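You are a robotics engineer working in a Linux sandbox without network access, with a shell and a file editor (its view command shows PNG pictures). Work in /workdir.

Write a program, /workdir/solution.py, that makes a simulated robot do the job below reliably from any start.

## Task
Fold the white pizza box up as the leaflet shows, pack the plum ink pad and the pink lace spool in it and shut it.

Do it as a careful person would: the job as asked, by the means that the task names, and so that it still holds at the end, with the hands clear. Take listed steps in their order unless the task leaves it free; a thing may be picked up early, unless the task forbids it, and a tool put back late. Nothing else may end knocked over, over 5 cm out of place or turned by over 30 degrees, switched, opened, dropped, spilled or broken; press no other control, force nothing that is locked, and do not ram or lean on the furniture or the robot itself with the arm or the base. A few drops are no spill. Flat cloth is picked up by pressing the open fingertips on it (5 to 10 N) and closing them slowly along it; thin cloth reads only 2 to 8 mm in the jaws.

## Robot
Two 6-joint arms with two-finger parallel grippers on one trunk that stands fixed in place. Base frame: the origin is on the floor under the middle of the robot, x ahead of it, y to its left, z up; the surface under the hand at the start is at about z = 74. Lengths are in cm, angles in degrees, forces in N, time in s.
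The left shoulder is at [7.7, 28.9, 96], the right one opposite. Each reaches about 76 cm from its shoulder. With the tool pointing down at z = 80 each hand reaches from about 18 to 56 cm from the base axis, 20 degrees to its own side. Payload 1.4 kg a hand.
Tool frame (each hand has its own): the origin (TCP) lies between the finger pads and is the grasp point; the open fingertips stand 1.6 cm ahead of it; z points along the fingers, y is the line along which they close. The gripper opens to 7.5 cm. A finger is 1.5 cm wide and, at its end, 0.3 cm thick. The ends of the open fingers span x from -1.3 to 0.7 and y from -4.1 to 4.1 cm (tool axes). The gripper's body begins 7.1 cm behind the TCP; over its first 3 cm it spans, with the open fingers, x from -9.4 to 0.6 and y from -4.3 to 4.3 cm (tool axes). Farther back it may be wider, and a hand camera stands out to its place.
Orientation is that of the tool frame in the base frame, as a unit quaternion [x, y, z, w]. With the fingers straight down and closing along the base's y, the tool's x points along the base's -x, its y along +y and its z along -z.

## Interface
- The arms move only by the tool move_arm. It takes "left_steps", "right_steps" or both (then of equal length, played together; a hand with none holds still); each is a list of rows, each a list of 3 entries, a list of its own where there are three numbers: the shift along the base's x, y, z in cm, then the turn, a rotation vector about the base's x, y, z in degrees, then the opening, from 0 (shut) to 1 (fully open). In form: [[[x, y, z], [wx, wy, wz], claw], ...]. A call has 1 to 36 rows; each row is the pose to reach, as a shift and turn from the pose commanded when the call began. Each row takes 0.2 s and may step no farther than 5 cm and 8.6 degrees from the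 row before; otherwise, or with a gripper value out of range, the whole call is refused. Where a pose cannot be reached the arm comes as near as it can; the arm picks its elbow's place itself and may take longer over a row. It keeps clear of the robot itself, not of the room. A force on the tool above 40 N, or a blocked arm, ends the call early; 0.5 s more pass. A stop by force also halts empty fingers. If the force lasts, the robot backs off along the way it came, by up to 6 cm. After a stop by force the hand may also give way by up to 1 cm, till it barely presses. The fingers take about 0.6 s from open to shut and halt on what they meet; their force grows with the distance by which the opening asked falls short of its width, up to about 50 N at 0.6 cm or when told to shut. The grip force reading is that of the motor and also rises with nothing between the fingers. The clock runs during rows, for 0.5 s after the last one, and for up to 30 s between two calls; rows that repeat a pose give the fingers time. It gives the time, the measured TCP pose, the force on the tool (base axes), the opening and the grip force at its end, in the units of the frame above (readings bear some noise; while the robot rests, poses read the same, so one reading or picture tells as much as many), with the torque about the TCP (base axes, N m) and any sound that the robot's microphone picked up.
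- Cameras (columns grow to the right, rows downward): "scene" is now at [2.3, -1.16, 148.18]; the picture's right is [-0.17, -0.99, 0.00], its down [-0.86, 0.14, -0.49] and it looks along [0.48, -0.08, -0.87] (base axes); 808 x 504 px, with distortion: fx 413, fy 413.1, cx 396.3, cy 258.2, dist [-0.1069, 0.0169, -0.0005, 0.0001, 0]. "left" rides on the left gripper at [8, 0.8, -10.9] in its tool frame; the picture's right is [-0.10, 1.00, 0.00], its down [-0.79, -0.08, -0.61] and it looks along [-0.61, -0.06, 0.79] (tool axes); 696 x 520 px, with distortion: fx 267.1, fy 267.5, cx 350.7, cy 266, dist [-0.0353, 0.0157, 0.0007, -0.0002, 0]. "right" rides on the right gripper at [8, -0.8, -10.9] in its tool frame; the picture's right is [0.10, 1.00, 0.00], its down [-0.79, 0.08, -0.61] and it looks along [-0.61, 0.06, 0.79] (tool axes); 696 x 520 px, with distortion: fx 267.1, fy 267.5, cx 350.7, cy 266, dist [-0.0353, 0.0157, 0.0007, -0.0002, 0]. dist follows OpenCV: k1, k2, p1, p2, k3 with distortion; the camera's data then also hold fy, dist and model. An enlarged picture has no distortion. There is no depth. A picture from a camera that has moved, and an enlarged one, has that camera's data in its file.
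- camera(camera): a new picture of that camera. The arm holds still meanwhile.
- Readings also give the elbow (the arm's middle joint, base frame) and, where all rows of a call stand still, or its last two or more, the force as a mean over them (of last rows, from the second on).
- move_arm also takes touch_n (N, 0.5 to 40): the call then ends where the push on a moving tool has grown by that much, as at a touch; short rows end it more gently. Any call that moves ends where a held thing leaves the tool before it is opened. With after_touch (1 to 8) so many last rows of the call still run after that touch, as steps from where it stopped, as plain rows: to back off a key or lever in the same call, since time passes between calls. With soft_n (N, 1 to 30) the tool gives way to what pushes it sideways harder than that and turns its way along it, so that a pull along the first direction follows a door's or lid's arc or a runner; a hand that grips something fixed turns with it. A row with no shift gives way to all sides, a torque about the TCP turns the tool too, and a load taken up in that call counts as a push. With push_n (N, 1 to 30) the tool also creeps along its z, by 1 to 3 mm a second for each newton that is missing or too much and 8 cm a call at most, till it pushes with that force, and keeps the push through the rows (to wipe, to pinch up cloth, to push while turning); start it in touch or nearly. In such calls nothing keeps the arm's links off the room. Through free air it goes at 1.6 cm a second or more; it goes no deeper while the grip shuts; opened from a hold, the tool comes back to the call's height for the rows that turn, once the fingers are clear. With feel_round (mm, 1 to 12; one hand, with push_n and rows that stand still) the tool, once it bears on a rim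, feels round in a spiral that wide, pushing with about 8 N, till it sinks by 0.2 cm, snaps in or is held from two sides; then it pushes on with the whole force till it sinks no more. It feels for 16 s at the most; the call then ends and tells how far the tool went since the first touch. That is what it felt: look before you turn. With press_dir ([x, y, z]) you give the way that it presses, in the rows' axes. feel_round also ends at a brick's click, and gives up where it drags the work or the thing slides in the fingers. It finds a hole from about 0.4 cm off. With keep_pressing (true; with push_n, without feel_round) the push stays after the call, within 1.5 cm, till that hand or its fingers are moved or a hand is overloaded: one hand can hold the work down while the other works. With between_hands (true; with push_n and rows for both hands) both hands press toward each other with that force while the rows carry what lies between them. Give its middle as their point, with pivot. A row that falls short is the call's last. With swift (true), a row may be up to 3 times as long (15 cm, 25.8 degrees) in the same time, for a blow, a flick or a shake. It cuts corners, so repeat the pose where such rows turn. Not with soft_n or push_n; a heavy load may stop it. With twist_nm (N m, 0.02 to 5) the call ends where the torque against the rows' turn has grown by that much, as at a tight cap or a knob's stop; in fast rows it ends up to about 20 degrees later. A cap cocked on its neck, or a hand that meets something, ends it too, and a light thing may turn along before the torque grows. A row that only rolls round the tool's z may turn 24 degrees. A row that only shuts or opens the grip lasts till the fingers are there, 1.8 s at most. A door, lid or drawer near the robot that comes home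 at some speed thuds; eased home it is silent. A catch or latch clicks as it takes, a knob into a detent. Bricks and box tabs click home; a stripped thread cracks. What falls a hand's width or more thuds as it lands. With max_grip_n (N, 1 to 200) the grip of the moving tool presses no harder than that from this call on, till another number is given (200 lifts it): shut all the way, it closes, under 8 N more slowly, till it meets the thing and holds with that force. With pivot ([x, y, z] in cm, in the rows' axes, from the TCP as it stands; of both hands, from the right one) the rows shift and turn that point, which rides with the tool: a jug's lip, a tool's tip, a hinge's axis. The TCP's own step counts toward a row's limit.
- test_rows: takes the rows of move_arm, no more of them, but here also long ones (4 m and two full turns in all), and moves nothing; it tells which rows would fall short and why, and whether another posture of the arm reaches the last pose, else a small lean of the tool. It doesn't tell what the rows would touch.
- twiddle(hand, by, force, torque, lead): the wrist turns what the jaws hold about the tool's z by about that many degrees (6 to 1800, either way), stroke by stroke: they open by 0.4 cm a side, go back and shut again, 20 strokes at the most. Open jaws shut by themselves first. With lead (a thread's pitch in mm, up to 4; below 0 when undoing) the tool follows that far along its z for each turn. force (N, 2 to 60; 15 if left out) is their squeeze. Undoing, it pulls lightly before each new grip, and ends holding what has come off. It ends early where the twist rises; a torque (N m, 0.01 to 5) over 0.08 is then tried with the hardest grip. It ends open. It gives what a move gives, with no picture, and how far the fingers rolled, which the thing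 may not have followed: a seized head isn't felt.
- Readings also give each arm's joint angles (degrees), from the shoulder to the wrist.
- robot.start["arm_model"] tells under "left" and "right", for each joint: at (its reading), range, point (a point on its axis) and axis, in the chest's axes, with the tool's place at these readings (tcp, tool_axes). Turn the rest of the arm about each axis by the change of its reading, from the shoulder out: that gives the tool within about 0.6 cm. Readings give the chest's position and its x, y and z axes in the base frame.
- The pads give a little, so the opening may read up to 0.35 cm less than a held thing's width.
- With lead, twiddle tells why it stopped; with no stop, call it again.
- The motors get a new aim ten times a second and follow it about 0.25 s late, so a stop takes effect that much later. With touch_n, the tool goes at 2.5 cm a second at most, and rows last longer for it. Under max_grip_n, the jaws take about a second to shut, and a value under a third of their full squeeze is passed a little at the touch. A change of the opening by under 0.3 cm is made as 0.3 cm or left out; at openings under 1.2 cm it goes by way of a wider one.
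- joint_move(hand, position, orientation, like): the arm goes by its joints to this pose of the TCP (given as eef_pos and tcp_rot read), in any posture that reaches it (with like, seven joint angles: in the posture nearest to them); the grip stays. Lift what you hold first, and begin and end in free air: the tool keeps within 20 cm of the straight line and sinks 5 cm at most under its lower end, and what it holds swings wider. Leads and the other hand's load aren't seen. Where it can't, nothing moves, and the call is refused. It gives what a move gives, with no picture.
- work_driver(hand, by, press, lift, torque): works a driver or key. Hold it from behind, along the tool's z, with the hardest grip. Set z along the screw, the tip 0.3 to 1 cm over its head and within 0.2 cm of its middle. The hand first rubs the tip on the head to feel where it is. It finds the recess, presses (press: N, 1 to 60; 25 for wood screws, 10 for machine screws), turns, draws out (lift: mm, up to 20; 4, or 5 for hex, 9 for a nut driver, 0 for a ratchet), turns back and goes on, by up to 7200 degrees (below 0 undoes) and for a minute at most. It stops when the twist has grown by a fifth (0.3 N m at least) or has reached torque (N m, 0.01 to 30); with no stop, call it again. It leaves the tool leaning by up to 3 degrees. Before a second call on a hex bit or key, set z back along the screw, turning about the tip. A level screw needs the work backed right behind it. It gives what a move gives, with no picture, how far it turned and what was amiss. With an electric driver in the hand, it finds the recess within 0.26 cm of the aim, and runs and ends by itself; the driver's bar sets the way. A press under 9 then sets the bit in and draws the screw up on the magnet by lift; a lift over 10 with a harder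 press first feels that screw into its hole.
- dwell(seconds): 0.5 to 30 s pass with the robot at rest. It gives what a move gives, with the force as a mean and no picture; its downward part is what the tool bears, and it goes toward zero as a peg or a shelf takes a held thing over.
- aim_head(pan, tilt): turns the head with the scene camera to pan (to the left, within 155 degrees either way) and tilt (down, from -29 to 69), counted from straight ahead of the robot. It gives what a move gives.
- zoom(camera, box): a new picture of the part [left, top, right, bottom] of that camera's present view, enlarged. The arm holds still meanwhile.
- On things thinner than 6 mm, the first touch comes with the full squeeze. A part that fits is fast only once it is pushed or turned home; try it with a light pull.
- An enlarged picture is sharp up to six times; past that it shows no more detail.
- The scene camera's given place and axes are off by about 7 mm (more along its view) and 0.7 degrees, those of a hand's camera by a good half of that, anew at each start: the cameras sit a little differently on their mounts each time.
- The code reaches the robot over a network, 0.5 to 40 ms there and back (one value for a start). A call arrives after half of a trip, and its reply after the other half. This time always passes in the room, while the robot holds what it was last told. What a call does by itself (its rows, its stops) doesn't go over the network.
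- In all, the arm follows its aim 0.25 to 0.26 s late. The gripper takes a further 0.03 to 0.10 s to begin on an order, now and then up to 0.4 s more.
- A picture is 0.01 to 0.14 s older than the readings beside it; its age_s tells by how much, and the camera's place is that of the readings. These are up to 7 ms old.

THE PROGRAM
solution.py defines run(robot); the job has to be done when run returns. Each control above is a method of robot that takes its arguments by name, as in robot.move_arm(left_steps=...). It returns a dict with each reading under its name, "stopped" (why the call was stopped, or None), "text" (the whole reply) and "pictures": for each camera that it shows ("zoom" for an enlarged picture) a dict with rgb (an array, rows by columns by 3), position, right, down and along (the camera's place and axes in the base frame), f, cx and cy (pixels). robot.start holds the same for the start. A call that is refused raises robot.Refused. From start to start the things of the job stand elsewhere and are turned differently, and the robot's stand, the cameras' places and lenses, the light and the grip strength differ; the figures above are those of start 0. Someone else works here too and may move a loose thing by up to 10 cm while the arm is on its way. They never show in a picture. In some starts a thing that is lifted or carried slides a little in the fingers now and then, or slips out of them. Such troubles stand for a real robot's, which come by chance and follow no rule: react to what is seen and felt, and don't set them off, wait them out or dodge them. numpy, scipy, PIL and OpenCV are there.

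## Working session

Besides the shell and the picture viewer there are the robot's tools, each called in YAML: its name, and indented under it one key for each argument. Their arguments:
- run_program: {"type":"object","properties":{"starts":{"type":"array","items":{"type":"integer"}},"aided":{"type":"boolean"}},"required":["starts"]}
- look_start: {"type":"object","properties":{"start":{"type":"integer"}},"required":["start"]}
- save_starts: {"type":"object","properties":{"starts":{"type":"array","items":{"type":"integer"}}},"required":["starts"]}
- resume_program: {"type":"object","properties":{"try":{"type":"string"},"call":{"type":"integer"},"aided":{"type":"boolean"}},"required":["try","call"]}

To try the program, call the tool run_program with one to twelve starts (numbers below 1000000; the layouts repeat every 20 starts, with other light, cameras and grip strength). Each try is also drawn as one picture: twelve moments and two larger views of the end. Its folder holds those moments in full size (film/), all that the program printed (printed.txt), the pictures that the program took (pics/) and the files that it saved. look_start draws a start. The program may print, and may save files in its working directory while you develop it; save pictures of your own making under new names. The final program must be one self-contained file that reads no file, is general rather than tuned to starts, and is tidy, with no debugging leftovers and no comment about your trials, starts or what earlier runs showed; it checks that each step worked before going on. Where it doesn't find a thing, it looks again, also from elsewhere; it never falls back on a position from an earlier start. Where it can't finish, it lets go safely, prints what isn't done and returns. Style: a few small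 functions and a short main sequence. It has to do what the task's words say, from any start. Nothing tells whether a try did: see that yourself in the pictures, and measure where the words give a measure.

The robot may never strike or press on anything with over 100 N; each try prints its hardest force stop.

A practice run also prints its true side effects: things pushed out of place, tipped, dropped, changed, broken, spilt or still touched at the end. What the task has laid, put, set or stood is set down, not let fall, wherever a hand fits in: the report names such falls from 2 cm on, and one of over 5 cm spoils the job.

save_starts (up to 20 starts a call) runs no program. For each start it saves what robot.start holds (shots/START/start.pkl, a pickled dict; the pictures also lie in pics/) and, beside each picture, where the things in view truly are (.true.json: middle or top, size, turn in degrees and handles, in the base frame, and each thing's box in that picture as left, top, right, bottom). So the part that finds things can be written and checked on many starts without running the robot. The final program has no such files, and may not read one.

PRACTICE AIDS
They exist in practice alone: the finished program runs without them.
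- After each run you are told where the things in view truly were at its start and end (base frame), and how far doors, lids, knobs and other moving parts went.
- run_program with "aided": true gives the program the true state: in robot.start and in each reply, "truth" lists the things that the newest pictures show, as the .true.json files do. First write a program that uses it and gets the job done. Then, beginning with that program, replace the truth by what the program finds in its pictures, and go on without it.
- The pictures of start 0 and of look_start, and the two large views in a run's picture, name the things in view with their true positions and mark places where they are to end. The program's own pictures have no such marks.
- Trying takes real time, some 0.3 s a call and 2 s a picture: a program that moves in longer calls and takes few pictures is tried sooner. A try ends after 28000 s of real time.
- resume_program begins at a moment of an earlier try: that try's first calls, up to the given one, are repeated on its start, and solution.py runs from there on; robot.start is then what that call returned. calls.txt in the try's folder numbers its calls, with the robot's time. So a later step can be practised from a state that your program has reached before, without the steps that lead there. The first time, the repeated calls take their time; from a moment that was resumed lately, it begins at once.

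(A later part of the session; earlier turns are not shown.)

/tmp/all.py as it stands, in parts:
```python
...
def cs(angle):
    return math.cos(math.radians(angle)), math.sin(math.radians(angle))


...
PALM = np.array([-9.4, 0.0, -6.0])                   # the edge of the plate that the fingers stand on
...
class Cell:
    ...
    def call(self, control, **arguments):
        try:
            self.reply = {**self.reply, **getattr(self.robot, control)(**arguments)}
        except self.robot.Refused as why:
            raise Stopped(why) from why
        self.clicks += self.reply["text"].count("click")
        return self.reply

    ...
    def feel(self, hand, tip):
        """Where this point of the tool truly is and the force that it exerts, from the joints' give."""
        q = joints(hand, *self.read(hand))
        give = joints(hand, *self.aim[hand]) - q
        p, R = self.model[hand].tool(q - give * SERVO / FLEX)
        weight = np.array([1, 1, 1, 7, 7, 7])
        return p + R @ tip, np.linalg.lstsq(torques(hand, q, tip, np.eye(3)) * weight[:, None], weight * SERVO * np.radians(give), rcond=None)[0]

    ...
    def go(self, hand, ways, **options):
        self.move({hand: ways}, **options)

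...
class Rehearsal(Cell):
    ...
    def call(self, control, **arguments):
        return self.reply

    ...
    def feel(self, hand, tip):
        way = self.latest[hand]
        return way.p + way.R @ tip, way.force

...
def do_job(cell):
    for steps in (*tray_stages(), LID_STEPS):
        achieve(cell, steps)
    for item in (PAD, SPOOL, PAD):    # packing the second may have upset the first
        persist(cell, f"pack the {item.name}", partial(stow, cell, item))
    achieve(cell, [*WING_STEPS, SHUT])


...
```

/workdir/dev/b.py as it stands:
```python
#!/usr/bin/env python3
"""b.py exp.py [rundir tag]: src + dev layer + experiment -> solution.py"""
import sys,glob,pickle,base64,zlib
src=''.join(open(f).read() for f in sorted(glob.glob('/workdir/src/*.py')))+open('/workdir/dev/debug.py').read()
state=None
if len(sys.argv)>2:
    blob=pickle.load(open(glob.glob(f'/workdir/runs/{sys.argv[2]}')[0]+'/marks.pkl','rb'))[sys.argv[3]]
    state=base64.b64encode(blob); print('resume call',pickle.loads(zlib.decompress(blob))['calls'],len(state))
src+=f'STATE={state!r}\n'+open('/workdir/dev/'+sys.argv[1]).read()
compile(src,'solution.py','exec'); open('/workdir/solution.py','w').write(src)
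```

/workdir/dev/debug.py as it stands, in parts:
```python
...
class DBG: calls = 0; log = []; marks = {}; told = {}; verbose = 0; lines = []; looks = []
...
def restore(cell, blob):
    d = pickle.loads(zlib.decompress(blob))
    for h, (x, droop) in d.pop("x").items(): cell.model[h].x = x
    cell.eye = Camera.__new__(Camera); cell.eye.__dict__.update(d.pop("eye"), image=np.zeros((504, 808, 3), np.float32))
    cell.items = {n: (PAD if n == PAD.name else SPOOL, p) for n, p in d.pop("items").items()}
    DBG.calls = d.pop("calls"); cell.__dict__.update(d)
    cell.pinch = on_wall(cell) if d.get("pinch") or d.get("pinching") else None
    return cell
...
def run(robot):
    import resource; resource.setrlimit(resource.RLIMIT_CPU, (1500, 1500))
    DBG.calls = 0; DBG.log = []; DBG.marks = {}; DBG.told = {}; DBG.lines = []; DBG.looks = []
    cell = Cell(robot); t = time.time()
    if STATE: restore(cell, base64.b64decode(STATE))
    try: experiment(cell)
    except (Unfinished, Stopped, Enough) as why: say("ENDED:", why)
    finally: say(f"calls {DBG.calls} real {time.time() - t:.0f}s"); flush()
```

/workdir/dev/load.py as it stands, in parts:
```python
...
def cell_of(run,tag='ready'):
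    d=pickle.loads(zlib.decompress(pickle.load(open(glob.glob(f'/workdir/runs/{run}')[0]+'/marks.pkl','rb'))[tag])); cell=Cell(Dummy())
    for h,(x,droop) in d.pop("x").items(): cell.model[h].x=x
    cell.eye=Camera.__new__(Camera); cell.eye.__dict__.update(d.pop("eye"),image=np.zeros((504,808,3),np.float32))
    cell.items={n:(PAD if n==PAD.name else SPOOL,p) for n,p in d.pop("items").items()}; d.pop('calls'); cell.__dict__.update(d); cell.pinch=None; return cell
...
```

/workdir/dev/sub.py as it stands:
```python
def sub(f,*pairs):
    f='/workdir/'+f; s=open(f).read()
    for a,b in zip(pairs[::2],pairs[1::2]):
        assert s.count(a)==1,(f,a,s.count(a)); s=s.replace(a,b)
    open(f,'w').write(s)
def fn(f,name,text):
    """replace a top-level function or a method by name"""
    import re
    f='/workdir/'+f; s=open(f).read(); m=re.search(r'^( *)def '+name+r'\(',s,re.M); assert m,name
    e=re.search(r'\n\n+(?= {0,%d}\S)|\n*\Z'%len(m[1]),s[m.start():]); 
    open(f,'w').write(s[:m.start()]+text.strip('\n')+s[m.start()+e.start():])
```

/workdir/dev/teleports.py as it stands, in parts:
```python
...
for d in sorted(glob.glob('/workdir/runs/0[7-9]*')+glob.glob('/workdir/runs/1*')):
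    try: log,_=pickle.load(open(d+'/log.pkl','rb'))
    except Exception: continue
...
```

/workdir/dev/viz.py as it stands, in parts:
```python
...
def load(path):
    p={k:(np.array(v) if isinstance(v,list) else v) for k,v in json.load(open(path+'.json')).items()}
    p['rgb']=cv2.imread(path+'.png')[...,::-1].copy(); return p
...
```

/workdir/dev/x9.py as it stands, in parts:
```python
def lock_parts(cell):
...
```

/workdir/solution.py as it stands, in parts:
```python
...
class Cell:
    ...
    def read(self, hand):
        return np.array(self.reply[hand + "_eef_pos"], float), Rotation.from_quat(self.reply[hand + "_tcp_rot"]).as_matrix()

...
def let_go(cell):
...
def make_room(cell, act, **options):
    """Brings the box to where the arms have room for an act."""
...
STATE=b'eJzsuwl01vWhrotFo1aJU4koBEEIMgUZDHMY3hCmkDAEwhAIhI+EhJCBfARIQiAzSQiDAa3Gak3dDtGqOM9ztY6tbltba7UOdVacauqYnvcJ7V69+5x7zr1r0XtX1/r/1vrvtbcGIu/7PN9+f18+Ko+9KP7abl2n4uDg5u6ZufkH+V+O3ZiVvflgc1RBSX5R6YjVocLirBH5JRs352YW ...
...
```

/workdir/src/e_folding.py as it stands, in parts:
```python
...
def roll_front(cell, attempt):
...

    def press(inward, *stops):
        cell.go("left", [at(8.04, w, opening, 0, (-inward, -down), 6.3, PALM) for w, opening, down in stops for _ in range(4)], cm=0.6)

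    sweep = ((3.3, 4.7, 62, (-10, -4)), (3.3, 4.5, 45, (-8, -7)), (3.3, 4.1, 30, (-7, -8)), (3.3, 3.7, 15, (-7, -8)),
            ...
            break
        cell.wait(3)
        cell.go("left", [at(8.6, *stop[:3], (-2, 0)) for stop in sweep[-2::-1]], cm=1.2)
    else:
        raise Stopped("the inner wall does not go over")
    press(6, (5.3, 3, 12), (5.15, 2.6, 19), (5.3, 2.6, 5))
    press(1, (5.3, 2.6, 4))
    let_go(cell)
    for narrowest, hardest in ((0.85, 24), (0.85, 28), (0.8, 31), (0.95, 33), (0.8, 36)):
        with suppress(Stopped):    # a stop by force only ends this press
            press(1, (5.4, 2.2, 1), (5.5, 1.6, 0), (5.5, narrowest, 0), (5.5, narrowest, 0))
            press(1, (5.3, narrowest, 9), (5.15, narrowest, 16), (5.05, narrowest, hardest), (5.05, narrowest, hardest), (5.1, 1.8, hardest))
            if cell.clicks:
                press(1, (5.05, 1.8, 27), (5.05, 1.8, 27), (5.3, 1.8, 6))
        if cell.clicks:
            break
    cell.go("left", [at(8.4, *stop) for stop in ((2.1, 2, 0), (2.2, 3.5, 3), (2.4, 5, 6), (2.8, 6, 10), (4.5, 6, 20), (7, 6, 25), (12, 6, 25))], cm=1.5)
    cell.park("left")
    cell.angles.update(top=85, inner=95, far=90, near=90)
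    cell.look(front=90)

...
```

```bash
cd /workdir && cat > dev/bm.py <<'EOF'
#!/usr/bin/env python3
"""bm.py exp.py tag run1 run2 ...: like b.py with several states, chosen by the time"""
import sys,glob,pickle,base64,zlib
src=''.join(open(f).read() for f in sorted(glob.glob('/workdir/src/*.py')))+open('/workdir/dev/debug.py').read()
src=src.replace("if STATE: restore(cell, base64.b64decode(STATE))","restore(cell, base64.b64decode(STATES[min(STATES, key=lambda t: abs(t - robot.start['t']))]))")
S={}
for run in sys.argv[3:]:
    d=glob.glob(f'/workdir/runs/{run}')[0]
    blob=pickle.load(open(d+'/marks.pkl','rb'))[sys.argv[2]]; n=pickle.loads(zlib.decompress(blob))['calls']
    t=[r['t'] for k,_,_,_,r in pickle.load(open(d+'/log.pkl','rb'))[0] if k==n][0]
    S[t]=base64.b64encode(blob); print(run,'resume call',n,'t',t)
src+=f'STATES={S!r}\n'+open('/workdir/dev/'+sys.argv[1]).read()
compile(src,'solution.py','exec'); open('/workdir/solution.py','w').write(src)
EOF
cat dev/lockx.py > dev/x9.py; cat >> dev/x9.py <<'EOF'
def experiment(cell):
    DBG.verbose = 0
    make_room(cell, partial(roll_front, attempt=0))
    at, show, press, sweep_over = lock_parts(cell)
    sweep_over()
    press(6, (5.3, 3, 12), (5.15, 2.6, 19), (5.3, 2.6, 5), split=False)
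    press(1, (5.3, 2.6, 4), split=False)
    let_go(cell)
    for narrowest, hardest, inward in ((0.85, 24, 8), (0.85, 27, 10), (0.8, 30, 12)):
        with suppress(Stopped):
            press(1, (5.4, 2.2, 1), (5.5, 1.6, 0), (5.5, narrowest, 0), (5.5, narrowest, 0), split=False)
            press(1, (5.3, narrowest, 9), (5.15, narrowest, 16), split=False)
            press(inward, (5.05, narrowest, hardest), (5.1, 1.8, hardest))
        if cell.clicks: break
EOF
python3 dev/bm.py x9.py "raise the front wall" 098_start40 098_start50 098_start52
```

```text
098_start40 resume call 311 t 750.8
098_start50 resume call 364 t 895.3
098_start52 resume call 300 t 717.4
```

resume_program:
  try: "098_start40"
  call: 311
  aided: true

```text
start 40: the program ran to its end; ended at 866 s after 42 calls; force stops 0; side effects: kit box roll is still touched; picture: runs/101_start40/film.png
truly, at the start (base frame, cm): white pizza box middle [41.7, 3.4, 74.1], turned -176.0 degrees; plum ink pad middle [51.4, 29.0, 74.8], turned -57.0 degrees; white pizza box inside top [41.7, 3.2, 74.3], turned -176.0 degrees; pink lace spool middle [51.1, -40.3, 74.9], turned -86.0 degrees; white pizza box right lid wing middle [33.2, -17.7, 74.1], turned to 0.0 degrees (shut 90.0, open 0.0); white pizza box lid middle [43.2, -16.7, 74.1], turned to 0.0 degrees (shut 90.0, open 0.0); white pizza box right back ear middle [31.4, -7.7, 74.1], turned to 0.0 degrees (shut 90.0, open 0.0); white pizza box lid flap middle [43.9, -26.0, 74.1], turned to 0.0 degrees (shut 90.0, open 0.0); white pizza box back wall middle [42.5, -6.9, 74.1], turned to -0.0 degrees (shut 90.0, open 0.0); white pizza box left lid wing middle [53.2, -16.2, 74.1], turned to 0.0 degrees (shut 90.0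, open 0.0); white pizza box right side middle [30.6, 2.6, 74.1], turned to 0.0 degrees (shut 90.0, open 0.0); white pizza box left back ear middle [53.5, -6.0, 74.1], turned to 0.0 degrees (shut 90.0, open 0.0); white pizza box left side middle [52.7, 4.2, 74.1], turned to 0.0 degrees (shut 90.0, open 0.0); white pizza box right front ear middle [29.9, 13.0, 74.1], turned to -0.0 degrees (shut 90.0, open 0.0); white pizza box front wall middle [40.9, 13.7, 74.1], turned to -0.0 degrees (shut 90.0, open 0.0); white pizza box inner wall middle [40.5, 19.1, 74.1], turned to 0.0 degrees (shut 90.0, open 0.0)
truly, at the end (base frame, cm): white pizza box middle [40.4, 3.9, 74.1], turned -173.0 degrees; plum ink pad middle [49.4, 42.5, 74.8], turned -90.0 degrees; white pizza box inside top [40.4, 3.8, 74.3], turned -173.0 degrees; pink lace spool middle [51.1, -40.3, 74.9], turned -86.0 degrees; white pizza box right front ear middle [33.8, 10.7, 76.5], turned to 89.6 degrees (shut 90.0, open 0.0); white pizza box front wall middle [39.4, 11.8, 76.6], turned to 89.8 degrees (shut 90.0, open 0.0); white pizza box inner wall middle [39.5, 11.1, 76.8], turned to 107.4 degrees (shut 90.0, open 0.0); white pizza box wall top middle [39.4, 11.5, 79.1], turned to 71.4 degrees (shut 90.0, open 0.0); white pizza box right side middle [31.9, 2.8, 76.6], turned to 91.8 degrees (shut 90.0, open 0.0); white pizza box left front ear middle [45.0, 12.2, 76.5], turned to 89.6 degrees (shut 90.0, open 0.0); white pizza box right back ear middle [35.6, -4.4, 76.5], turned to 88.9 degrees (shut 90.0, open 0.0); white pizza box left side middle [48.9, 5.0, 76.6], turned to 91.8 degrees (shut 90.0, open 0.0); white pizza box left back ear middle [47.2, -2.8, 76.5], turned to 89.4 degrees (shut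 90.0, open 0.0); white pizza box back wall middle [41.7, -6.3, 74.2], turned to 0.0 degrees (shut 90.0, open 0.0); white pizza box lid middle [43.0, -16.0, 74.2], turned to -0.0 degrees (shut 90.0, open 0.0); white pizza box right lid wing middle [33.1, -17.6, 74.2], turned to 1.3 degrees (shut 90.0, open 0.0)
truly, parts that move: white pizza box right lid wing turns from 90 (shut) to 0 (open) degrees: 0 at the start, 0 to 1.3 on the way, 1.3 at the end; white pizza box lid turns from 90 (shut) to 0 (open) degrees: 0 at the start, -0.6 to 0.1 on the way, -0 at the end; white pizza box right back ear turns from 90 (shut) to 0 (open) degrees: 0 at the start, 0 to 89.4 on the way, 88.9 at the end; white pizza box lid flap turns from 90 (shut) to 0 (open) degrees: 0 at the start, 0 to 0 on the way, 0 at the end; white pizza box back wall turns from 90 (shut) to 0 (open) degrees: -0 at the start, -0.9 to 0.5 on the way, 0 at the end; white pizza box left lid wing turns from 90 (shut) to 0 (open) degrees: 0 at the start, 0 to 1.3 on the way, 1.3 at the end; white pizza box right side turns from 90 (shut) to 0 (open) degrees: 0 at the start, 0 to 92 on the way, 91.8 at the end; white pizza box left back ear turns from 90 (shut) to 0 (open) degrees: 0 at the start, 0 to 89.8 on the way, 89.4 at the end
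sweep w3.28 g16 |32 [  6.  -9. -28.] 91.2/60.7/54.1 tilt 0.0 
sweep w2.94 g6 |16 [ 5. -9. -8.] 90.3/68.5/75.6 tilt 0.0 
(5.3, 2.6, 5) w2.58 g5 |6 [ 1. -5. -2.] 89.9/69.3/83.5 tilt 0.0 
(5.3, 2.6, 4) w2.58 g3 |4 [ 1. -1. -0.] 89.9/69.0/84.1 tilt 0.0 
(5.5, 0.85, 0) w0.84 g41 |1 [ 0. -0.  1.] 90.0/69.5/110.6 tilt 0.0 
(5.15, 0.85, 16) w0.84 g41 |15 [  1.  -0. -14.] 90.0/69.5/110.6 tilt 0.0 
(5.05, 0.85, 24) w0.87 g42 |24 [  1.  -7. -22.] 90.0/68.9/111.1 tilt 1.0 
(5.1, 1.8, 24) w1.79 g0 |24 [  1.  -6. -20.] 89.8/70.7/108.0 tilt 0.0 
(5.5, 0.85, 0) w0.92 g7 |1 [0. 0. 2.] 89.9/70.0/109.7 tilt 0.0 
(5.15, 0.85, 16) w0.92 g7 |13 [  1.  -0. -14.] 89.9/69.6/110.1 tilt 0.0 
(5.05, 0.85, 27) w0.92 g6 |28 [  1.  -9. -25.] 90.0/70.2/109.8 tilt 0.0 
(5.1, 1.8, 27) w1.76 g0 |25 [  1.  -8. -24.] 89.8/71.2/107.5 tilt 0.0 
(5.5, 0.8, 0) w0.90 g10 |3 [ 0. -0.  2.] 90.0/69.9/110.1 tilt 0.0 
(5.15, 0.8, 16) w0.90 g10 |14 [  1.  -0. -14.] 90.0/69.8/110.2 tilt 0.0 
(5.05, 0.8, 30) w0.90 g10 |32 [  1. -12. -28.] 90.0/69.9/110.2 tilt 0.0 
(5.1, 1.8, 30) w1.74 g0 |29 [  2.  -9. -25.] 89.8/71.3/107.4 tilt 0.0 
calls 353 real 191s
```

resume_program:
  try: "098_start50"
  call: 364
  aided: true

```text
start 50: the program ran to its end; ended at 993 s after 37 calls; force stops 0; side effects: kit box front is still touched; kit box inner is still touched; kit box roll is still touched; picture: runs/102_start50/film.png
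truly, at the start (base frame, cm): white pizza box middle [28.1, 0.2, 74.1], turned -177.0 degrees; plum ink pad middle [35.9, 26.4, 74.8], turned -66.0 degrees; white pizza box inside top [28.1, 0.0, 74.3], turned -177.0 degrees; pink lace spool middle [32.1, -37.6, 74.9], turned -82.0 degrees; white pizza box front wall middle [27.6, 10.5, 74.1], turned to -0.0 degrees (shut 90.0, open 0.0); white pizza box wall top middle [27.4, 13.2, 74.1], turned to -0.0 degrees (shut 90.0, open 0.0); white pizza box left front ear middle [38.6, 11.2, 74.1], turned to -0.0 degrees (shut 90.0, open 0.0); white pizza box inner wall middle [27.3, 15.9, 74.1], turned to 0.0 degrees (shut 90.0, open 0.0); white pizza box left side middle [39.2, 0.7, 74.1], turned to 0.0 degrees (shut 90.0, open 0.0); white pizza box back wall middle [28.7, -10.2, 74.1], turned to -0.0 degrees (shut 90.0, open 0.0); white pizza box lid middle [29.2, -19.9, 74.1], turned to 0.0 degrees (shut 90.0, open 0.0); white pizza box right front ear middle [16.5, 10.1, 74.1], turned to -0.0 degrees (shut 90.0, open 0.0); white pizza box left back ear middle [39.7, -9.5, 74.1], turned to 0.0 degrees (shut 90.0, open 0.0); white pizza box left lid wing middle [39.2, -19.7, 74.1], turned to 0.0 degrees (shut 90.0, open 0.0); white pizza box right side middle [17.1, -0.4, 74.1], turned to 0.0 degrees (shut 90.0, open 0.0); white pizza box right back ear middle [17.6, -10.7, 74.1], turned to 0.0 degrees (shut 90.0, open 0.0)
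truly, at the end (base frame, cm): white pizza box middle [36.6, 4.7, 74.1], turned 173.0 degrees; plum ink pad middle [34.8, 44.1, 74.8], turned 90.0 degrees; white pizza box inside top [36.6, 4.5, 74.3], turned 173.0 degrees; pink lace spool middle [32.1, -37.6, 74.9], turned -82.0 degrees; white pizza box right front ear middle [31.9, 12.9, 76.5], turned to 89.7 degrees (shut 90.0, open 0.0); white pizza box inner wall middle [37.4, 11.3, 76.9], turned to 96.4 degrees (shut 90.0, open 0.0); white pizza box front wall middle [37.6, 12.5, 76.6], turned to 90.0 degrees (shut 90.0, open 0.0); white pizza box wall top middle [37.5, 12.2, 79.1], turned to 69.6 degrees (shut 90.0, open 0.0); white pizza box right side middle [28.1, 5.7, 76.6], turned to 91.8 degrees (shut 90.0, open 0.0); white pizza box left front ear middle [43.1, 11.5, 76.5], turned to 89.7 degrees (shut 90.0, open 0.0); white pizza box right back ear middle [29.9, -2.2, 76.5], turned to 89.6 degrees (shut 90.0, open 0.0); white pizza box left side middle [45.2, 3.7, 76.6], turned to 91.8 degrees (shut 90.0, open 0.0); white pizza box left back ear middle [41.6, -3.6, 76.5], turned to 89.0 degrees (shut 90.0, open 0.0); white pizza box back wall middle [35.4, -5.6, 74.2], turned to 0.0 degrees (shut 90.0, open 0.0); white pizza box lid middle [34.3, -15.3, 74.2], turned to -0.0 degrees (shut 90.0, open 0.0); white pizza box right lid wing middle [24.3, -14.4, 74.2], turned to 1.2 degrees (shut 90.0, open 0.0)
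truly, parts that move: white pizza box front wall turns from 90 (shut) to 0 (open) degrees: -0 at the start, -0.2 to 91.4 on the way, 90 at the end; white pizza box wall top turns from 90 (shut) to 0 (open) degrees: -0 at the start, -0.1 to 70 on the way, 69.6 at the end; white pizza box left front ear turns from 90 (shut) to 0 (open) degrees: -0 at the start, -75.8 to 152.4 on the way, 89.7 at the end; white pizza box inner wall turns from 90 (shut) to 0 (open) degrees: 0 at the start, 0 to 117.3 on the way, 96.4 at the end; white pizza box left side turns from 90 (shut) to 0 (open) degrees: 0 at the start, 0 to 159.9 on the way, 91.8 at the end; white pizza box back wall turns from 90 (shut) to 0 (open) degrees: -0 at the start, -1.2 to 12.5 on the way, 0 at the end; white pizza box lid turns from 90 (shut) to 0 (open) degrees: 0 at the start, -0.4 to 5.5 on the way, -0 at the end; white pizza box right front ear turns from 90 (shut) to 0 (open) degrees: -0 at the start, -65.9 to 153 on the way, 89.7 at the end
sweep w2.95 g6 |16 [ 6. -7. -8.] 90.5/66.4/73.9 tilt 0.0 
(5.3, 2.6, 5) w2.51 g5 |8 [ 2. -4.  5.] 90.1/67.7/85.8 tilt 0.0 
(5.3, 2.6, 4) w2.48 g3 |3 [ 2. -1.  4.] 90.1/67.5/86.4 tilt 0.0 
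(5.5, 0.85, 0) w0.88 g26 |5 [0. 0. 3.] 90.0/69.2/110.9 tilt 0.0 
(5.15, 0.85, 16) w0.86 g26 |12 [  1.  -0. -13.] 90.0/69.1/110.9 tilt 0.0 
(5.05, 0.85, 24) w0.88 g26 |18 [  2.  -6. -19.] 90.0/69.0/111.0 tilt 1.0 
(5.1, 1.8, 24) w1.76 g0 |20 [  2.  -5. -17.] 89.8/70.0/95.5 tilt 0.0 
(5.5, 0.85, 0) w0.89 g13 |4 [0. 0. 1.] 90.2/65.2/114.6 tilt 1.0 
(5.15, 0.85, 16) w0.84 g42 |16 [  1.  -0. -12.] 90.2/65.3/114.6 tilt 1.0 
(5.05, 0.85, 27) w0.85 g43 |24 [  3.  -8. -20.] 90.3/64.9/114.9 tilt 2.0 
(5.1, 1.8, 27) w1.82 g0 |24 [  2.  -7. -19.] 90.2/67.9/96.3 tilt 0.0 
(5.5, 0.8, 0) w0.89 g11 |2 [1. 0. 6.] 90.4/62.3/117.3 tilt 0.0 
(5.15, 0.8, 16) w0.89 g11 |14 [  1.  -0. -11.] 90.4/62.6/117.1 tilt 0.0 
(5.05, 0.8, 30) w0.91 g12 |28 [  2. -11. -24.] 90.1/68.0/111.9 tilt 0.0 
(5.1, 1.8, 30) w1.78 g0 |26 [  2.  -7. -22.] 90.0/69.6/96.4 tilt 0.0 
calls 401 real 188s
```

```bash
cd /workdir && cat dev/lockx.py > dev/x9.py; cat >> dev/x9.py <<'EOF'
def experiment(cell):
    DBG.verbose = 0
    make_room(cell, partial(roll_front, attempt=0))
    at, show, press, sweep_over = lock_parts(cell)
    sweep_over()
    press(6, (5.3, 3, 12), (5.15, 2.9, 12), (5.3, 2.9, 5), split=False)
    press(1, (5.3, 2.9, 4), split=False)
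    let_go(cell)
    def tilted(tau, opening, down, inward=5):
        c, n = cs(tau)
        cell.go("left", [at(8.04, 5.3 - down / 110 + 0.73 * n, opening + 3.3 * n, -tau, (-inward, -down), 6.3, PALM)] * 5, cm=0.6, deg=3)
        show((tau, opening, down, np.round(cell.box[1].T @ (cell.feel("left", PALM)[0] - cell.box[0]), 2)))
    with suppress(Stopped):
        tilted(0, 2.9, 5, 1); tilted(0, 2.9, 12, 3); tilted(0, 2.9, 24); tilted(0, 2.6, 24)
        for tau in (8, 16, 24):
            tilted(tau, 2.9, 5, 1); tilted(tau, 2.9, 24); tilted(tau, 2.5, 24)
        tilted(24, 2.2, 30)
    cell.call("zoom", camera="scene", box=[250, 180, 450, 305])
EOF
python3 dev/bm.py x9.py "raise the front wall" 098_start40 098_start50 098_start52
```

```text
098_start40 resume call 311 t 750.8
098_start50 resume call 364 t 895.3
098_start52 resume call 300 t 717.4
```

resume_program:
  try: "098_start40"
  call: 311
  aided: true

```text
start 40: the program ran to its end; ended at 860 s after 42 calls; force stops 0; side effects: kit box is still touched; kit box front is still touched; kit box inner is still touched; picture: runs/103_start40/film.png
truly, at the start (base frame, cm): white pizza box middle [41.7, 3.4, 74.1], turned -176.0 degrees; plum ink pad middle [51.4, 29.0, 74.8], turned -57.0 degrees; white pizza box inside top [41.7, 3.2, 74.3], turned -176.0 degrees; pink lace spool middle [51.1, -40.3, 74.9], turned -86.0 degrees; white pizza box right lid wing middle [33.2, -17.7, 74.1], turned to 0.0 degrees (shut 90.0, open 0.0); white pizza box lid middle [43.2, -16.7, 74.1], turned to 0.0 degrees (shut 90.0, open 0.0); white pizza box right back ear middle [31.4, -7.7, 74.1], turned to 0.0 degrees (shut 90.0, open 0.0); white pizza box lid flap middle [43.9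, -26.0, 74.1], turned to 0.0 degrees (shut 90.0, open 0.0); white pizza box back wall middle [42.5, -6.9, 74.1], turned to -0.0 degrees (shut 90.0, open 0.0); white pizza box left lid wing middle [53.2, -16.2, 74.1], turned to 0.0 degrees (shut 90.0, open 0.0); white pizza box right side middle [30.6, 2.6, 74.1], turned to 0.0 degrees (shut 90.0, open 0.0); white pizza box left back ear middle [53.5, -6.0, 74.1], turned to 0.0 degrees (shut 90.0, open 0.0); white pizza box left side middle [52.7, 4.2, 74.1], turned to 0.0 degrees (shut 90.0, open 0.0); white pizza box right front ear middle [29.9, 13.0, 74.1], turned to -0.0 degrees (shut 90.0, open 0.0); white pizza box front wall middle [40.9, 13.7, 74.1], turned to -0.0 degrees (shut 90.0, open 0.0); white pizza box inner wall middle [40.5, 19.1, 74.1], turned to 0.0 degrees (shut 90.0, open 0.0)
truly, at the end (base frame, cm): white pizza box middle [40.0, 5.1, 74.1], turned -171.0 degrees; plum ink pad middle [49.4, 42.5, 74.8], turned -90.0 degrees; white pizza box inside top [40.0, 4.9, 74.3], turned -171.0 degrees; pink lace spool middle [51.1, -40.3, 74.9], turned -86.0 degrees; white pizza box right front ear middle [33.2, 11.6, 76.5], turned to 91.6 degrees (shut 90.0, open 0.0); white pizza box inner wall middle [38.9, 11.5, 76.8], turned to 78.9 degrees (shut 90.0, open 0.0); white pizza box front wall middle [38.7, 12.9, 76.6], turned to 90.6 degrees (shut 90.0, open 0.0); white pizza box wall top middle [38.8, 12.5, 79.0], turned to 83.4 degrees (shut 90.0, open 0.0); white pizza box right side middle [31.5, 3.7, 76.6], turned to 91.5 degrees (shut 90.0, open 0.0); white pizza box left front ear middle [44.4, 13.4, 76.5], turned to 91.6 degrees (shut 90.0, open 0.0); white pizza box right back ear middle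 [35.4, -3.4, 76.5], turned to 89.1 degrees (shut 90.0, open 0.0); white pizza box left side middle [48.4, 6.5, 76.6], turned to 91.5 degrees (shut 90.0, open 0.0); white pizza box back wall middle [41.6, -5.1, 74.2], turned to 0.0 degrees (shut 90.0, open 0.0); white pizza box left back ear middle [47.0, -1.5, 76.5], turned to 89.6 degrees (shut 90.0, open 0.0); white pizza box lid middle [43.2, -14.8, 74.2], turned to -0.0 degrees (shut 90.0, open 0.0); white pizza box right lid wing middle [33.3, -16.7, 74.2], turned to 1.3 degrees (shut 90.0, open 0.0)
truly, parts that move: white pizza box right lid wing turns from 90 (shut) to 0 (open) degrees: 0 at the start, 0 to 1.3 on the way, 1.3 at the end; white pizza box lid turns from 90 (shut) to 0 (open) degrees: 0 at the start, 0 to 0 on the way, -0 at the end; white pizza box right back ear turns from 90 (shut) to 0 (open) degrees: 0 at the start, 0 to 89.4 on the way, 89.1 at the end; white pizza box lid flap turns from 90 (shut) to 0 (open) degrees: 0 at the start, 0 to 0 on the way, 0 at the end; white pizza box back wall turns from 90 (shut) to 0 (open) degrees: -0 at the start, -0 to 0.3 on the way, 0 at the end; white pizza box left lid wing turns from 90 (shut) to 0 (open) degrees: 0 at the start, 0 to 1.3 on the way, 1.3 at the end; white pizza box right side turns from 90 (shut) to 0 (open) degrees: 0 at the start, 0 to 92 on the way, 91.5 at the end; white pizza box left back ear turns from 90 (shut) to 0 (open) degrees: 0 at the start, 0 to 89.8 on the way, 89.6 at the end
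sweep w3.19 g9 |28 [  6.  -9. -26.] 91.1/58.9/59.6 tilt 0.0 
sweep w3.02 g5 |14 [ 5. -9. -9.] 90.5/66.8/75.6 tilt 0.0 
(5.3, 2.9, 5) w3.00 g3 |7 [ 1. -5. -1.] 89.8/69.5/77.7 tilt 0.0 
(5.3, 2.9, 4) w2.91 g2 |2 [ 1. -1. -1.] 89.7/69.3/78.8 tilt 0.0 
(0, 2.9, 5, array([5.99, 6.5 , 5.06])) w2.91 g2 |5 [ 1. -1. -2.] 89.7/69.3/78.8 tilt 0.0 
(0, 2.9, 12, array([6.03, 6.44, 4.95])) w2.91 g2 |11 [ 1. -3. -9.] 89.8/69.9/78.5 tilt 0.0 
(0, 2.9, 24, array([6.03, 6.44, 4.91])) w2.88 g1 |24 [  1.  -7. -22.] 89.6/72.0/76.6 tilt 0.0 
(0, 2.6, 24, array([6.01, 6.29, 4.9 ])) w2.55 g3 |23 [  1.  -5. -22.] 89.3/73.2/80.3 tilt 0.0 
(8, 2.9, 5, array([6.18, 5.94, 4.93])) w3.36 g1 |6 [ 1.  1. -3.] 89.2/72.5/76.1 tilt 0.0 
(8, 2.9, 24, array([6.1 , 5.89, 4.76])) w3.33 g0 |25 [  1.  -6. -22.] 89.1/73.9/75.5 tilt 0.0 
(8, 2.5, 24, array([6.07, 5.72, 4.74])) w2.91 g4 |24 [  1.  -4. -22.] 88.9/74.4/80.4 tilt 0.0 
(16, 2.9, 5, array([6.25, 5.6 , 4.61])) w3.84 g2 |3 [ 1.  1. -3.] 88.7/74.6/78.0 tilt 0.0 
(16, 2.9, 24, array([6.16, 5.25, 4.16])) w3.84 g1 |22 [  1.  -5. -20.] 90.5/97.3/54.9 tilt 0.0 
(16, 2.5, 24, array([6.18, 5.3 , 4.16])) w3.81 g24 |19 [  1.  -4. -19.] 90.5/96.9/55.5 tilt 0.0 
(24, 2.9, 5, array([6.12, 4.97, 4.06])) w4.37 g9 |5 [ 2.  3. -2.] 90.5/86.9/70.0 tilt 2.0 
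(24, 2.9, 24, array([5.9 , 4.78, 3.57])) w4.37 g8 |19 [  3.  -4. -19.] 90.5/85.6/69.2 tilt 0.0 
(24, 2.5, 24, array([5.92, 4.81, 3.59])) w4.23 g28 |19 [  3.  -3. -18.] 90.6/84.7/76.8 tilt 0.0 
(24, 2.2, 30, array([5.86, 4.92, 3.54])) w4.20 g49 |25 [  3.  -4. -24.] 90.6/83.4/78.9 tilt 0.0 
calls 353 real 200s
```

```bash
cd /workdir && cat > /tmp/tw.py <<'EOF'
exec(open('/workdir/dev/sub.py').read())
sub('src/e_folding.py',
'''    def press(inward, *stops):
        cell.go("left", [at(8.04, w, opening, 0, (-inward, -down), 6.3, PALM) for w, opening, down in stops for _ in range(4)], cm=0.6)
''','''    def press(inward, *stops, tilt=0):
        cell.go("left", [at(8.04, w, opening, -tilt, (-inward, -down), 6.3, PALM) for w, opening, down in stops for _ in range(4)], cm=0.6, deg=4)
''',
'''    for narrowest, hardest in ((0.85, 24), (0.85, 28), (0.8, 31), (0.95, 33), (0.8, 36)):
        with suppress(Stopped):    # a stop by force only ends this press
            press(1, (5.4, 2.2, 1), (5.5, 1.6, 0), (5.5, narrowest, 0), (5.5, narrowest, 0))
            press(1, (5.3, narrowest, 9), (5.15, narrowest, 16), (5.05, narrowest, hardest), (5.05, narrowest, hardest), (5.1, 1.8, hardest))
''','''    for narrowest, hardest in ((0.85, 24), (0.85, 27), (0.8, 30), (0.95, 32), (0.8, 34)):
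        with suppress(Stopped):    # a stop by force only ends this press
            press(1, (5.45, 3.8, 5), tilt=16)    # tilted, the palm bears on the ridge alone
            press(5, (5.3, 3.8, hardest), (5.3, 3.8, hardest), (5.45, 3.8, 5), tilt=16)
            press(1, (5.3, 2.6, 4))
            if not cell.clicks:
                press(1, (5.4, 2.2, 1), (5.5, 1.6, 0), (5.5, narrowest, 0), (5.5, narrowest, 0))
                press(1, (5.3, narrowest, 9), (5.15, narrowest, 16), (5.05, narrowest, hardest), (5.05, narrowest, hardest), (5.1, 1.8, hardest))
''')
EOF
python3 /tmp/tw.py; cat > dev/x9.py <<'EOF'
def experiment(cell):
    DBG.verbose = 0; DBG.until = "lock"
    try: do_job(cell)
    finally:
        for n, control, where, aim, r in DBG.log:
            if control == "move_arm" and where.startswith(("press<roll", "roll_front")):
                t = r.get("truth") or []; T = {x["name"].replace("white pizza box ", ""): x for x in (t["things"] if isinstance(t, dict) else t)}
                print(where[0] + f"{np.linalg.norm(r['left_wrist_force']):.0f}w{r['left_width']:.1f}:" + "/".join(f"{T[k]['now']:.0f}" for k in ("front wall", "wall top", "inner wall") if k in T) + ("*" if "click" in r["text"] else "") + ("!" if r["stopped"] else ""), end=" ")
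        print()
EOF
python3 dev/bm.py x9.py "raise the front wall" 098_start40 098_start50 098_start52
```

```text
098_start40 resume call 311 t 750.8
098_start50 resume call 364 t 895.3
098_start52 resume call 300 t 717.4
```

resume_program:
  try: "098_start40"
  call: 311
  aided: true

```text
start 40: the program ran to its end; ended at 1440 s after 228 calls; force stops 1, the hardest at 40 N; side effects: none; picture: runs/104_start40/film.png
truly, at the start (base frame, cm): white pizza box middle [41.7, 3.4, 74.1], turned -176.0 degrees; plum ink pad middle [51.4, 29.0, 74.8], turned -57.0 degrees; white pizza box inside top [41.7, 3.2, 74.3], turned -176.0 degrees; pink lace spool middle [51.1, -40.3, 74.9], turned -86.0 degrees; white pizza box right lid wing middle [33.2, -17.7, 74.1], turned to 0.0 degrees (shut 90.0, open 0.0); white pizza box lid middle [43.2, -16.7, 74.1], turned to 0.0 degrees (shut 90.0, open 0.0); white pizza box right back ear middle [31.4, -7.7, 74.1], turned to 0.0 degrees (shut 90.0, open 0.0); white pizza box lid flap middle [43.9, -26.0, 74.1], turned to 0.0 degrees (shut 90.0, open 0.0); white pizza box back wall middle [42.5, -6.9, 74.1], turned to -0.0 degrees (shut 90.0, open 0.0); white pizza box left lid wing middle [53.2, -16.2, 74.1], turned to 0.0 degrees (shut 90.0, open 0.0); white pizza box right side middle [30.6, 2.6, 74.1], turned to 0.0 degrees (shut 90.0, open 0.0); white pizza box left back ear middle [53.5, -6.0, 74.1], turned to 0.0 degrees (shut 90.0, open 0.0); white pizza box left side middle [52.7, 4.2, 74.1], turned to 0.0 degrees (shut 90.0, open 0.0); white pizza box right front ear middle [29.9, 13.0, 74.1], turned to -0.0 degrees (shut 90.0, open 0.0); white pizza box front wall middle [40.9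, 13.7, 74.1], turned to -0.0 degrees (shut 90.0, open 0.0); white pizza box inner wall middle [40.5, 19.1, 74.1], turned to 0.0 degrees (shut 90.0, open 0.0)
truly, at the end (base frame, cm): white pizza box middle [40.3, 2.2, 74.2], turned -168.0 degrees; plum ink pad middle [49.4, 42.5, 74.8], turned -90.0 degrees; white pizza box inside top [40.3, 2.1, 74.3], turned -168.0 degrees; pink lace spool middle [51.1, -40.3, 74.9], turned -86.0 degrees; white pizza box lid flap middle [46.2, -26.6, 74.2], turned to 0.4 degrees (shut 90.0, open 0.0); white pizza box right lid wing middle [34.6, -19.8, 74.2], turned to 1.0 degrees (shut 90.0, open 0.0); white pizza box lid middle [44.4, -17.5, 74.2], turned to -0.2 degrees (shut 90.0, open 0.0); white pizza box wall top middle [38.8, 9.7, 79.0], turned to 88.1 degrees (shut 90.0, open 0.0); white pizza box front wall middle [38.7, 10.0, 76.6], turned to 89.4 degrees (shut 90.0, open 0.0); white pizza box inner wall middle [38.8, 9.3, 76.6], turned to 91.1 degrees (shut 90.0, open 0.0); white pizza box right front ear middle [33.2, 8.5, 76.5], turned to 89.6 degrees (shut 90.0, open 0.0); white pizza box left front ear middle [44.3, 10.8, 76.5], turned to 89.6 degrees (shut 90.0, open 0.0); white pizza box right back ear middle [36.0, -6.4, 76.5], turned to 88.4 degrees (shut 90.0, open 0.0); pink t-shirt middle [66.5, 50.7, 76.2], its own corners (two of the hem, then the upper outer ends) [[68.8, 45.6, 74.3], [65.9, 51.1, 74.2], [72.7, 53.9, 74.1], [55.0, 46.3, 74.1]], the middle of its top edge [63.0, 55.2, 74.2], 22% lying open; white pizza box left lid wing middle [54.3, -15.7, 74.2], turned to 0.9 degrees (shut 90.0, open 0.0); white pizza box back wall middle [42.4, -7.9, 74.2], turned to 0.1 degrees (shut 90.0, open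 0.0)
truly, parts that move: white pizza box right lid wing turns from 90 (shut) to 0 (open) degrees: 0 at the start, 0 to 1.3 on the way, 1 at the end; white pizza box lid turns from 90 (shut) to 0 (open) degrees: 0 at the start, -1 to 0.2 on the way, -0.2 at the end; white pizza box right back ear turns from 90 (shut) to 0 (open) degrees: 0 at the start, 0 to 89.4 on the way, 88.4 at the end; white pizza box lid flap turns from 90 (shut) to 0 (open) degrees: 0 at the start, 0 to 0.4 on the way, 0.4 at the end; white pizza box back wall turns from 90 (shut) to 0 (open) degrees: -0 at the start, -2.2 to 3.3 on the way, 0.1 at the end; white pizza box left lid wing turns from 90 (shut) to 0 (open) degrees: 0 at the start, 0 to 1.3 on the way, 0.9 at the end; white pizza box right side turns from 90 (shut) to 0 (open) degrees: 0 at the start, 0 to 92 on the way, 90.5 at the end; white pizza box left back ear turns from 90 (shut) to 0 (open) degrees: 0 at the start, 0 to 89.8 on the way, 88.9 at the end
:90/10/13 r30w3.3:91/62/53 r2w4.8:81/36/35 r3w3.3:87/67/62! r2w2.9:89/69/78! r15w2.9:90/68/77 p3w2.5:88/71/84! p9w2.6:90/71/82 p8w2.6:90/71/82 p6w3.8:90/70/82 p4w3.8:90/92/61 p5w3.8:87/79/66 p4w3.8:87/78/66 p23w3.8:87/80/66 p8w4.1:90/81/84 p4w4.1:90/79/86 p4w4.1:89/74/96 p3w4.1:89/74/97 p16w4.1:89/74/97 p5w4.1:90/71/100 p5w4.0:90/70/103 p3w3.9:90/57/120 p4w3.9:90/57/121 p21w3.9:90/59/120 p3w4.0:90/68/112 p4w4.0:90/72/108 p5w4.0:90/67/110 p6w4.0:90/64/113 p22w4.0:90/67/113 p5w4.0:90/69/106 p2w4.0:90/69/108 p1w3.9:90/58/120 p5w3.9:90/57/121 p25w3.9:90/60/119 r3w6.0:53/49/72 r2w4.0:53/49/72 r5w4.7:73/49/72 r2w2.9:87/64/86! r14w3.0:90/63/85 p4w2.6:90/82/73 p4w2.5:88/79/78 p6w3.8:88/60/102 p6w3.7:90/49/123 p7w3.3:90/9/141 p1w3.3:90/3/143 p27w3.3:91/9/141 p6w4.0:90/24/132 p7w4.0:90/26/132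 p6w3.9:91/19/137 p5w3.9:91/18/138 p20w3.9:91/20/137 p6w4.0:90/31/130 p4w4.0:90/33/128 p6w3.9:91/25/135 p3w3.9:91/24/135 p22w3.9:91/27/134 p7w4.0:90/34/128 p5w4.0:90/37/126 p3w3.9:91/29/133 p5w3.9:91/28/133 p25w3.9:91/31/132 p7w4.0:90/37/127 p4w4.0:90/39/125 p4w3.9:91/31/132 p5w3.9:91/30/132 p25w3.9:91/34/131 r3w6.0:53/29/85 r3w4.0:53/29/85 r2w4.7:71/29/85 r2w3.3:83/38/96! r1w2.9:87/44/106! r15w3.0:90/45/103 p2w2.5:88/57/100! p14w2.6:90/53/100 p5w2.6:88/53/101 p8w3.8:88/51/103 p7w4.0:90/56/120 p6w3.9:91/51/124 p7w3.9:91/51/124 p17w3.9:91/51/124 p7w4.0:90/52/120 p5w4.0:90/51/119 p6w3.9:91/46/126 p5w3.9:91/45/126 p18w3.9:91/47/126 p7w4.0:90/49/122 p8w4.0:90/50/120 p4w3.9:91/44/127 p5w3.9:91/44/127 p20w3.9:91/47/126 p7w4.0:90/48/123 p7w4.0:90/49/120 p4w3.9:91/44/127 p6w3.9:91/43/127 p24w3.9:91/47/126 p1w4.0:90/47/123 p6w4.0:90/49/120 p5w3.9:91/44/127 p6w3.9:91/43/127 p25w3.9:91/48/126 r2w6.0:53/32/85 r1w4.0:52/32/85 r5w4.7:75/32/85 r8w3.0:90/43/103 p6w2.7:90/55/98 p2w2.5:88/54/102! p6w2.5:88/53/102 p4w3.8:88/51/103 p4w4.0:90/52/119 p5w3.9:90/37/128 p5w3.9:90/35/130 p17w3.8:90/35/130 p6w3.8:90/35/130 p5w3.8:90/32/131 p2w3.6:90/-4/146 p2w3.6:90/-5/147 p24w3.6:90/-4/147 p4w4.0:90/28/130 p3w4.0:90/30/130 p5w3.9:91/18/137 p5w3.9:91/15/139 p23w3.9:91/17/138 p5w3.8:91/17/138 p6w3.8:91/17/138 p5w3.8:91/6/143 p5w3.8:91/-2/146 p25w3.8:91/3/144 p7w4.5:85/25/112! r2w6.0:53/15/88 r3w4.0:52/15/88 r3w4.7:73/15/88 r1w3.4:85/33/108! r2w2.9:88/37/114! r11w3.0:90/40/108 p6w2.6:88/60/97! p10w2.6:90/64/90 p6w2.6:90/62/91 p10w3.8:90/56/98 p10w3.8:90/62/89 p1w2.5:88/54/102! p7w2.5:88/53/102 p5w0.9:90/59/120 p9w0.8:90/68/112! p25w1.8:91/86/94* p7w1.8:90/88/91 r2w6.0:89/88/91 
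ENDED: 
calls 539 real 1071s
```

resume_program:
  try: "098_start50"
  call: 364
  aided: true

```text
start 50: the program ran to its end; ended at 1199 s after 127 calls; force stops 0; side effects: none; picture: runs/105_start50/film.png
truly, at the start (base frame, cm): white pizza box middle [28.1, 0.2, 74.1], turned -177.0 degrees; plum ink pad middle [35.9, 26.4, 74.8], turned -66.0 degrees; white pizza box inside top [28.1, 0.0, 74.3], turned -177.0 degrees; pink lace spool middle [32.1, -37.6, 74.9], turned -82.0 degrees; white pizza box front wall middle [27.6, 10.5, 74.1], turned to -0.0 degrees (shut 90.0, open 0.0); white pizza box wall top middle [27.4, 13.2, 74.1], turned to -0.0 degrees (shut 90.0, open 0.0); white pizza box left front ear middle [38.6, 11.2, 74.1], turned to -0.0 degrees (shut 90.0, open 0.0); white pizza box inner wall middle [27.3, 15.9, 74.1], turned to 0.0 degrees (shut 90.0, open 0.0); white pizza box left side middle [39.2, 0.7, 74.1], turned to 0.0 degrees (shut 90.0, open 0.0); white pizza box back wall middle [28.7, -10.2, 74.1], turned to -0.0 degrees (shut 90.0, open 0.0); white pizza box lid middle [29.2, -19.9, 74.1], turned to 0.0 degrees (shut 90.0, open 0.0); white pizza box right front ear middle [16.5, 10.1, 74.1], turned to -0.0 degrees (shut 90.0, open 0.0); white pizza box left back ear middle [39.7, -9.5, 74.1], turned to 0.0 degrees (shut 90.0, open 0.0); white pizza box left lid wing middle [39.2, -19.7, 74.1], turned to 0.0 degrees (shut 90.0, open 0.0); white pizza box right side middle [17.1, -0.4, 74.1], turned to 0.0 degrees (shut 90.0, open 0.0); white pizza box right back ear middle [17.6, -10.7, 74.1], turned to 0.0 degrees (shut 90.0, open 0.0)
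truly, at the end (base frame, cm): white pizza box middle [35.9, 6.6, 74.2], turned 177.0 degrees; plum ink pad middle [34.8, 44.1, 74.8], turned 90.0 degrees; white pizza box inside top [35.9, 6.4, 74.3], turned 177.0 degrees; pink lace spool middle [32.1, -37.6, 74.9], turned -82.0 degrees; white pizza box lid flap middle [34.4, -22.9, 74.2], turned to 0.1 degrees (shut 90.0, open 0.0); pink t-shirt middle [51.5, 50.7, 76.2], its own corners (two of the hem, then the upper outer ends) [[53.8, 45.6, 74.3], [50.9, 51.1, 74.2], [57.7, 53.9, 74.1], [40.0, 46.3, 74.1]], the middle of its top edge [48.0, 55.2, 74.2], 22% lying open; white pizza box wall top middle [36.3, 14.2, 79.0], turned to 89.6 degrees (shut 90.0, open 0.0); white pizza box right front ear middle [30.7, 14.5, 76.5], turned to 89.6 degrees (shut 90.0, open 0.0); white pizza box front wall middle [36.4, 14.5, 76.6], turned to 89.4 degrees (shut 90.0, open 0.0); white pizza box right lid wing middle [24.9, -13.3, 74.2], turned to 1.2 degrees (shut 90.0, open 0.0); white pizza box lid middle [34.9, -13.5, 74.2], turned to -0.0 degrees (shut 90.0, open 0.0); white pizza box inner wall middle [36.3, 13.8, 76.6], turned to 89.6 degrees (shut 90.0, open 0.0); white pizza box left lid wing middle [44.9, -14.3, 74.2], turned to 0.2 degrees (shut 90.0, open 0.0); white pizza box right side middle [27.4, 7.0, 76.6], turned to 91.3 degrees (shut 90.0, open 0.0); white pizza box back wall middle [35.4, -3.7, 74.2], turned to 0.0 degrees (shut 90.0, open 0.0); white pizza box left side middle [44.5, 6.1, 76.6], turned to 91.3 degrees (shut 90.0, open 0.0)
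truly, parts that move: white pizza box front wall turns from 90 (shut) to 0 (open) degrees: -0 at the start, -0 to 91.3 on the way, 89.4 at the end; white pizza box wall top turns from 90 (shut) to 0 (open) degrees: -0 at the start, -0 to 97.4 on the way, 89.6 at the end; white pizza box left front ear turns from 90 (shut) to 0 (open) degrees: -0 at the start, -0 to 109 on the way, 89.6 at the end; white pizza box inner wall turns from 90 (shut) to 0 (open) degrees: 0 at the start, 0 to 106.6 on the way, 89.6 at the end; white pizza box left side turns from 90 (shut) to 0 (open) degrees: 0 at the start, 0 to 92 on the way, 91.3 at the end; white pizza box back wall turns from 90 (shut) to 0 (open) degrees: -0 at the start, -0 to 2.7 on the way, 0 at the end; white pizza box lid turns from 90 (shut) to 0 (open) degrees: 0 at the start, -0.1 to 0.4 on the way, -0 at the end; white pizza box right front ear turns from 90 (shut) to 0 (open) degrees: -0 at the start, -0 to 109 on the way, 89.6 at the end
== stand the far side up #364-392 at [34. 5. 1.] far=89 NOT DONE
== stand the far side up #392-421 at [32. 5. 2.] far=89/92 NOT DONE
== stand the far side up #421-452 at [31. 5. 3.] far=89/92 
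== lock the inner wall #452-491 at [37. 5. -3.] front=87/89 
r4w4.0:49/6/14 r5w4.7:90/9/16 r29w3.4:91/66/45 r3w4.5:84/35/28 r4w3.5:89/65/48! r4w3.1:90/79/55! r15w3.0:91/87/54 p3w2.5:90/97/58! p9w2.5:90/97/57 p6w2.5:90/97/57 p5w3.8:89/95/55 p1w3.8:90/97/53 p1w2.5:89/96/62! p5w2.5:89/96/59 p1w1.6:89/78/90! p3w1.0:90/70/107 p15w1.8:91/89/90* p2w1.8:89/90/90 r3w6.0:89/90/90 
ENDED: 
calls 491 real 407s
```

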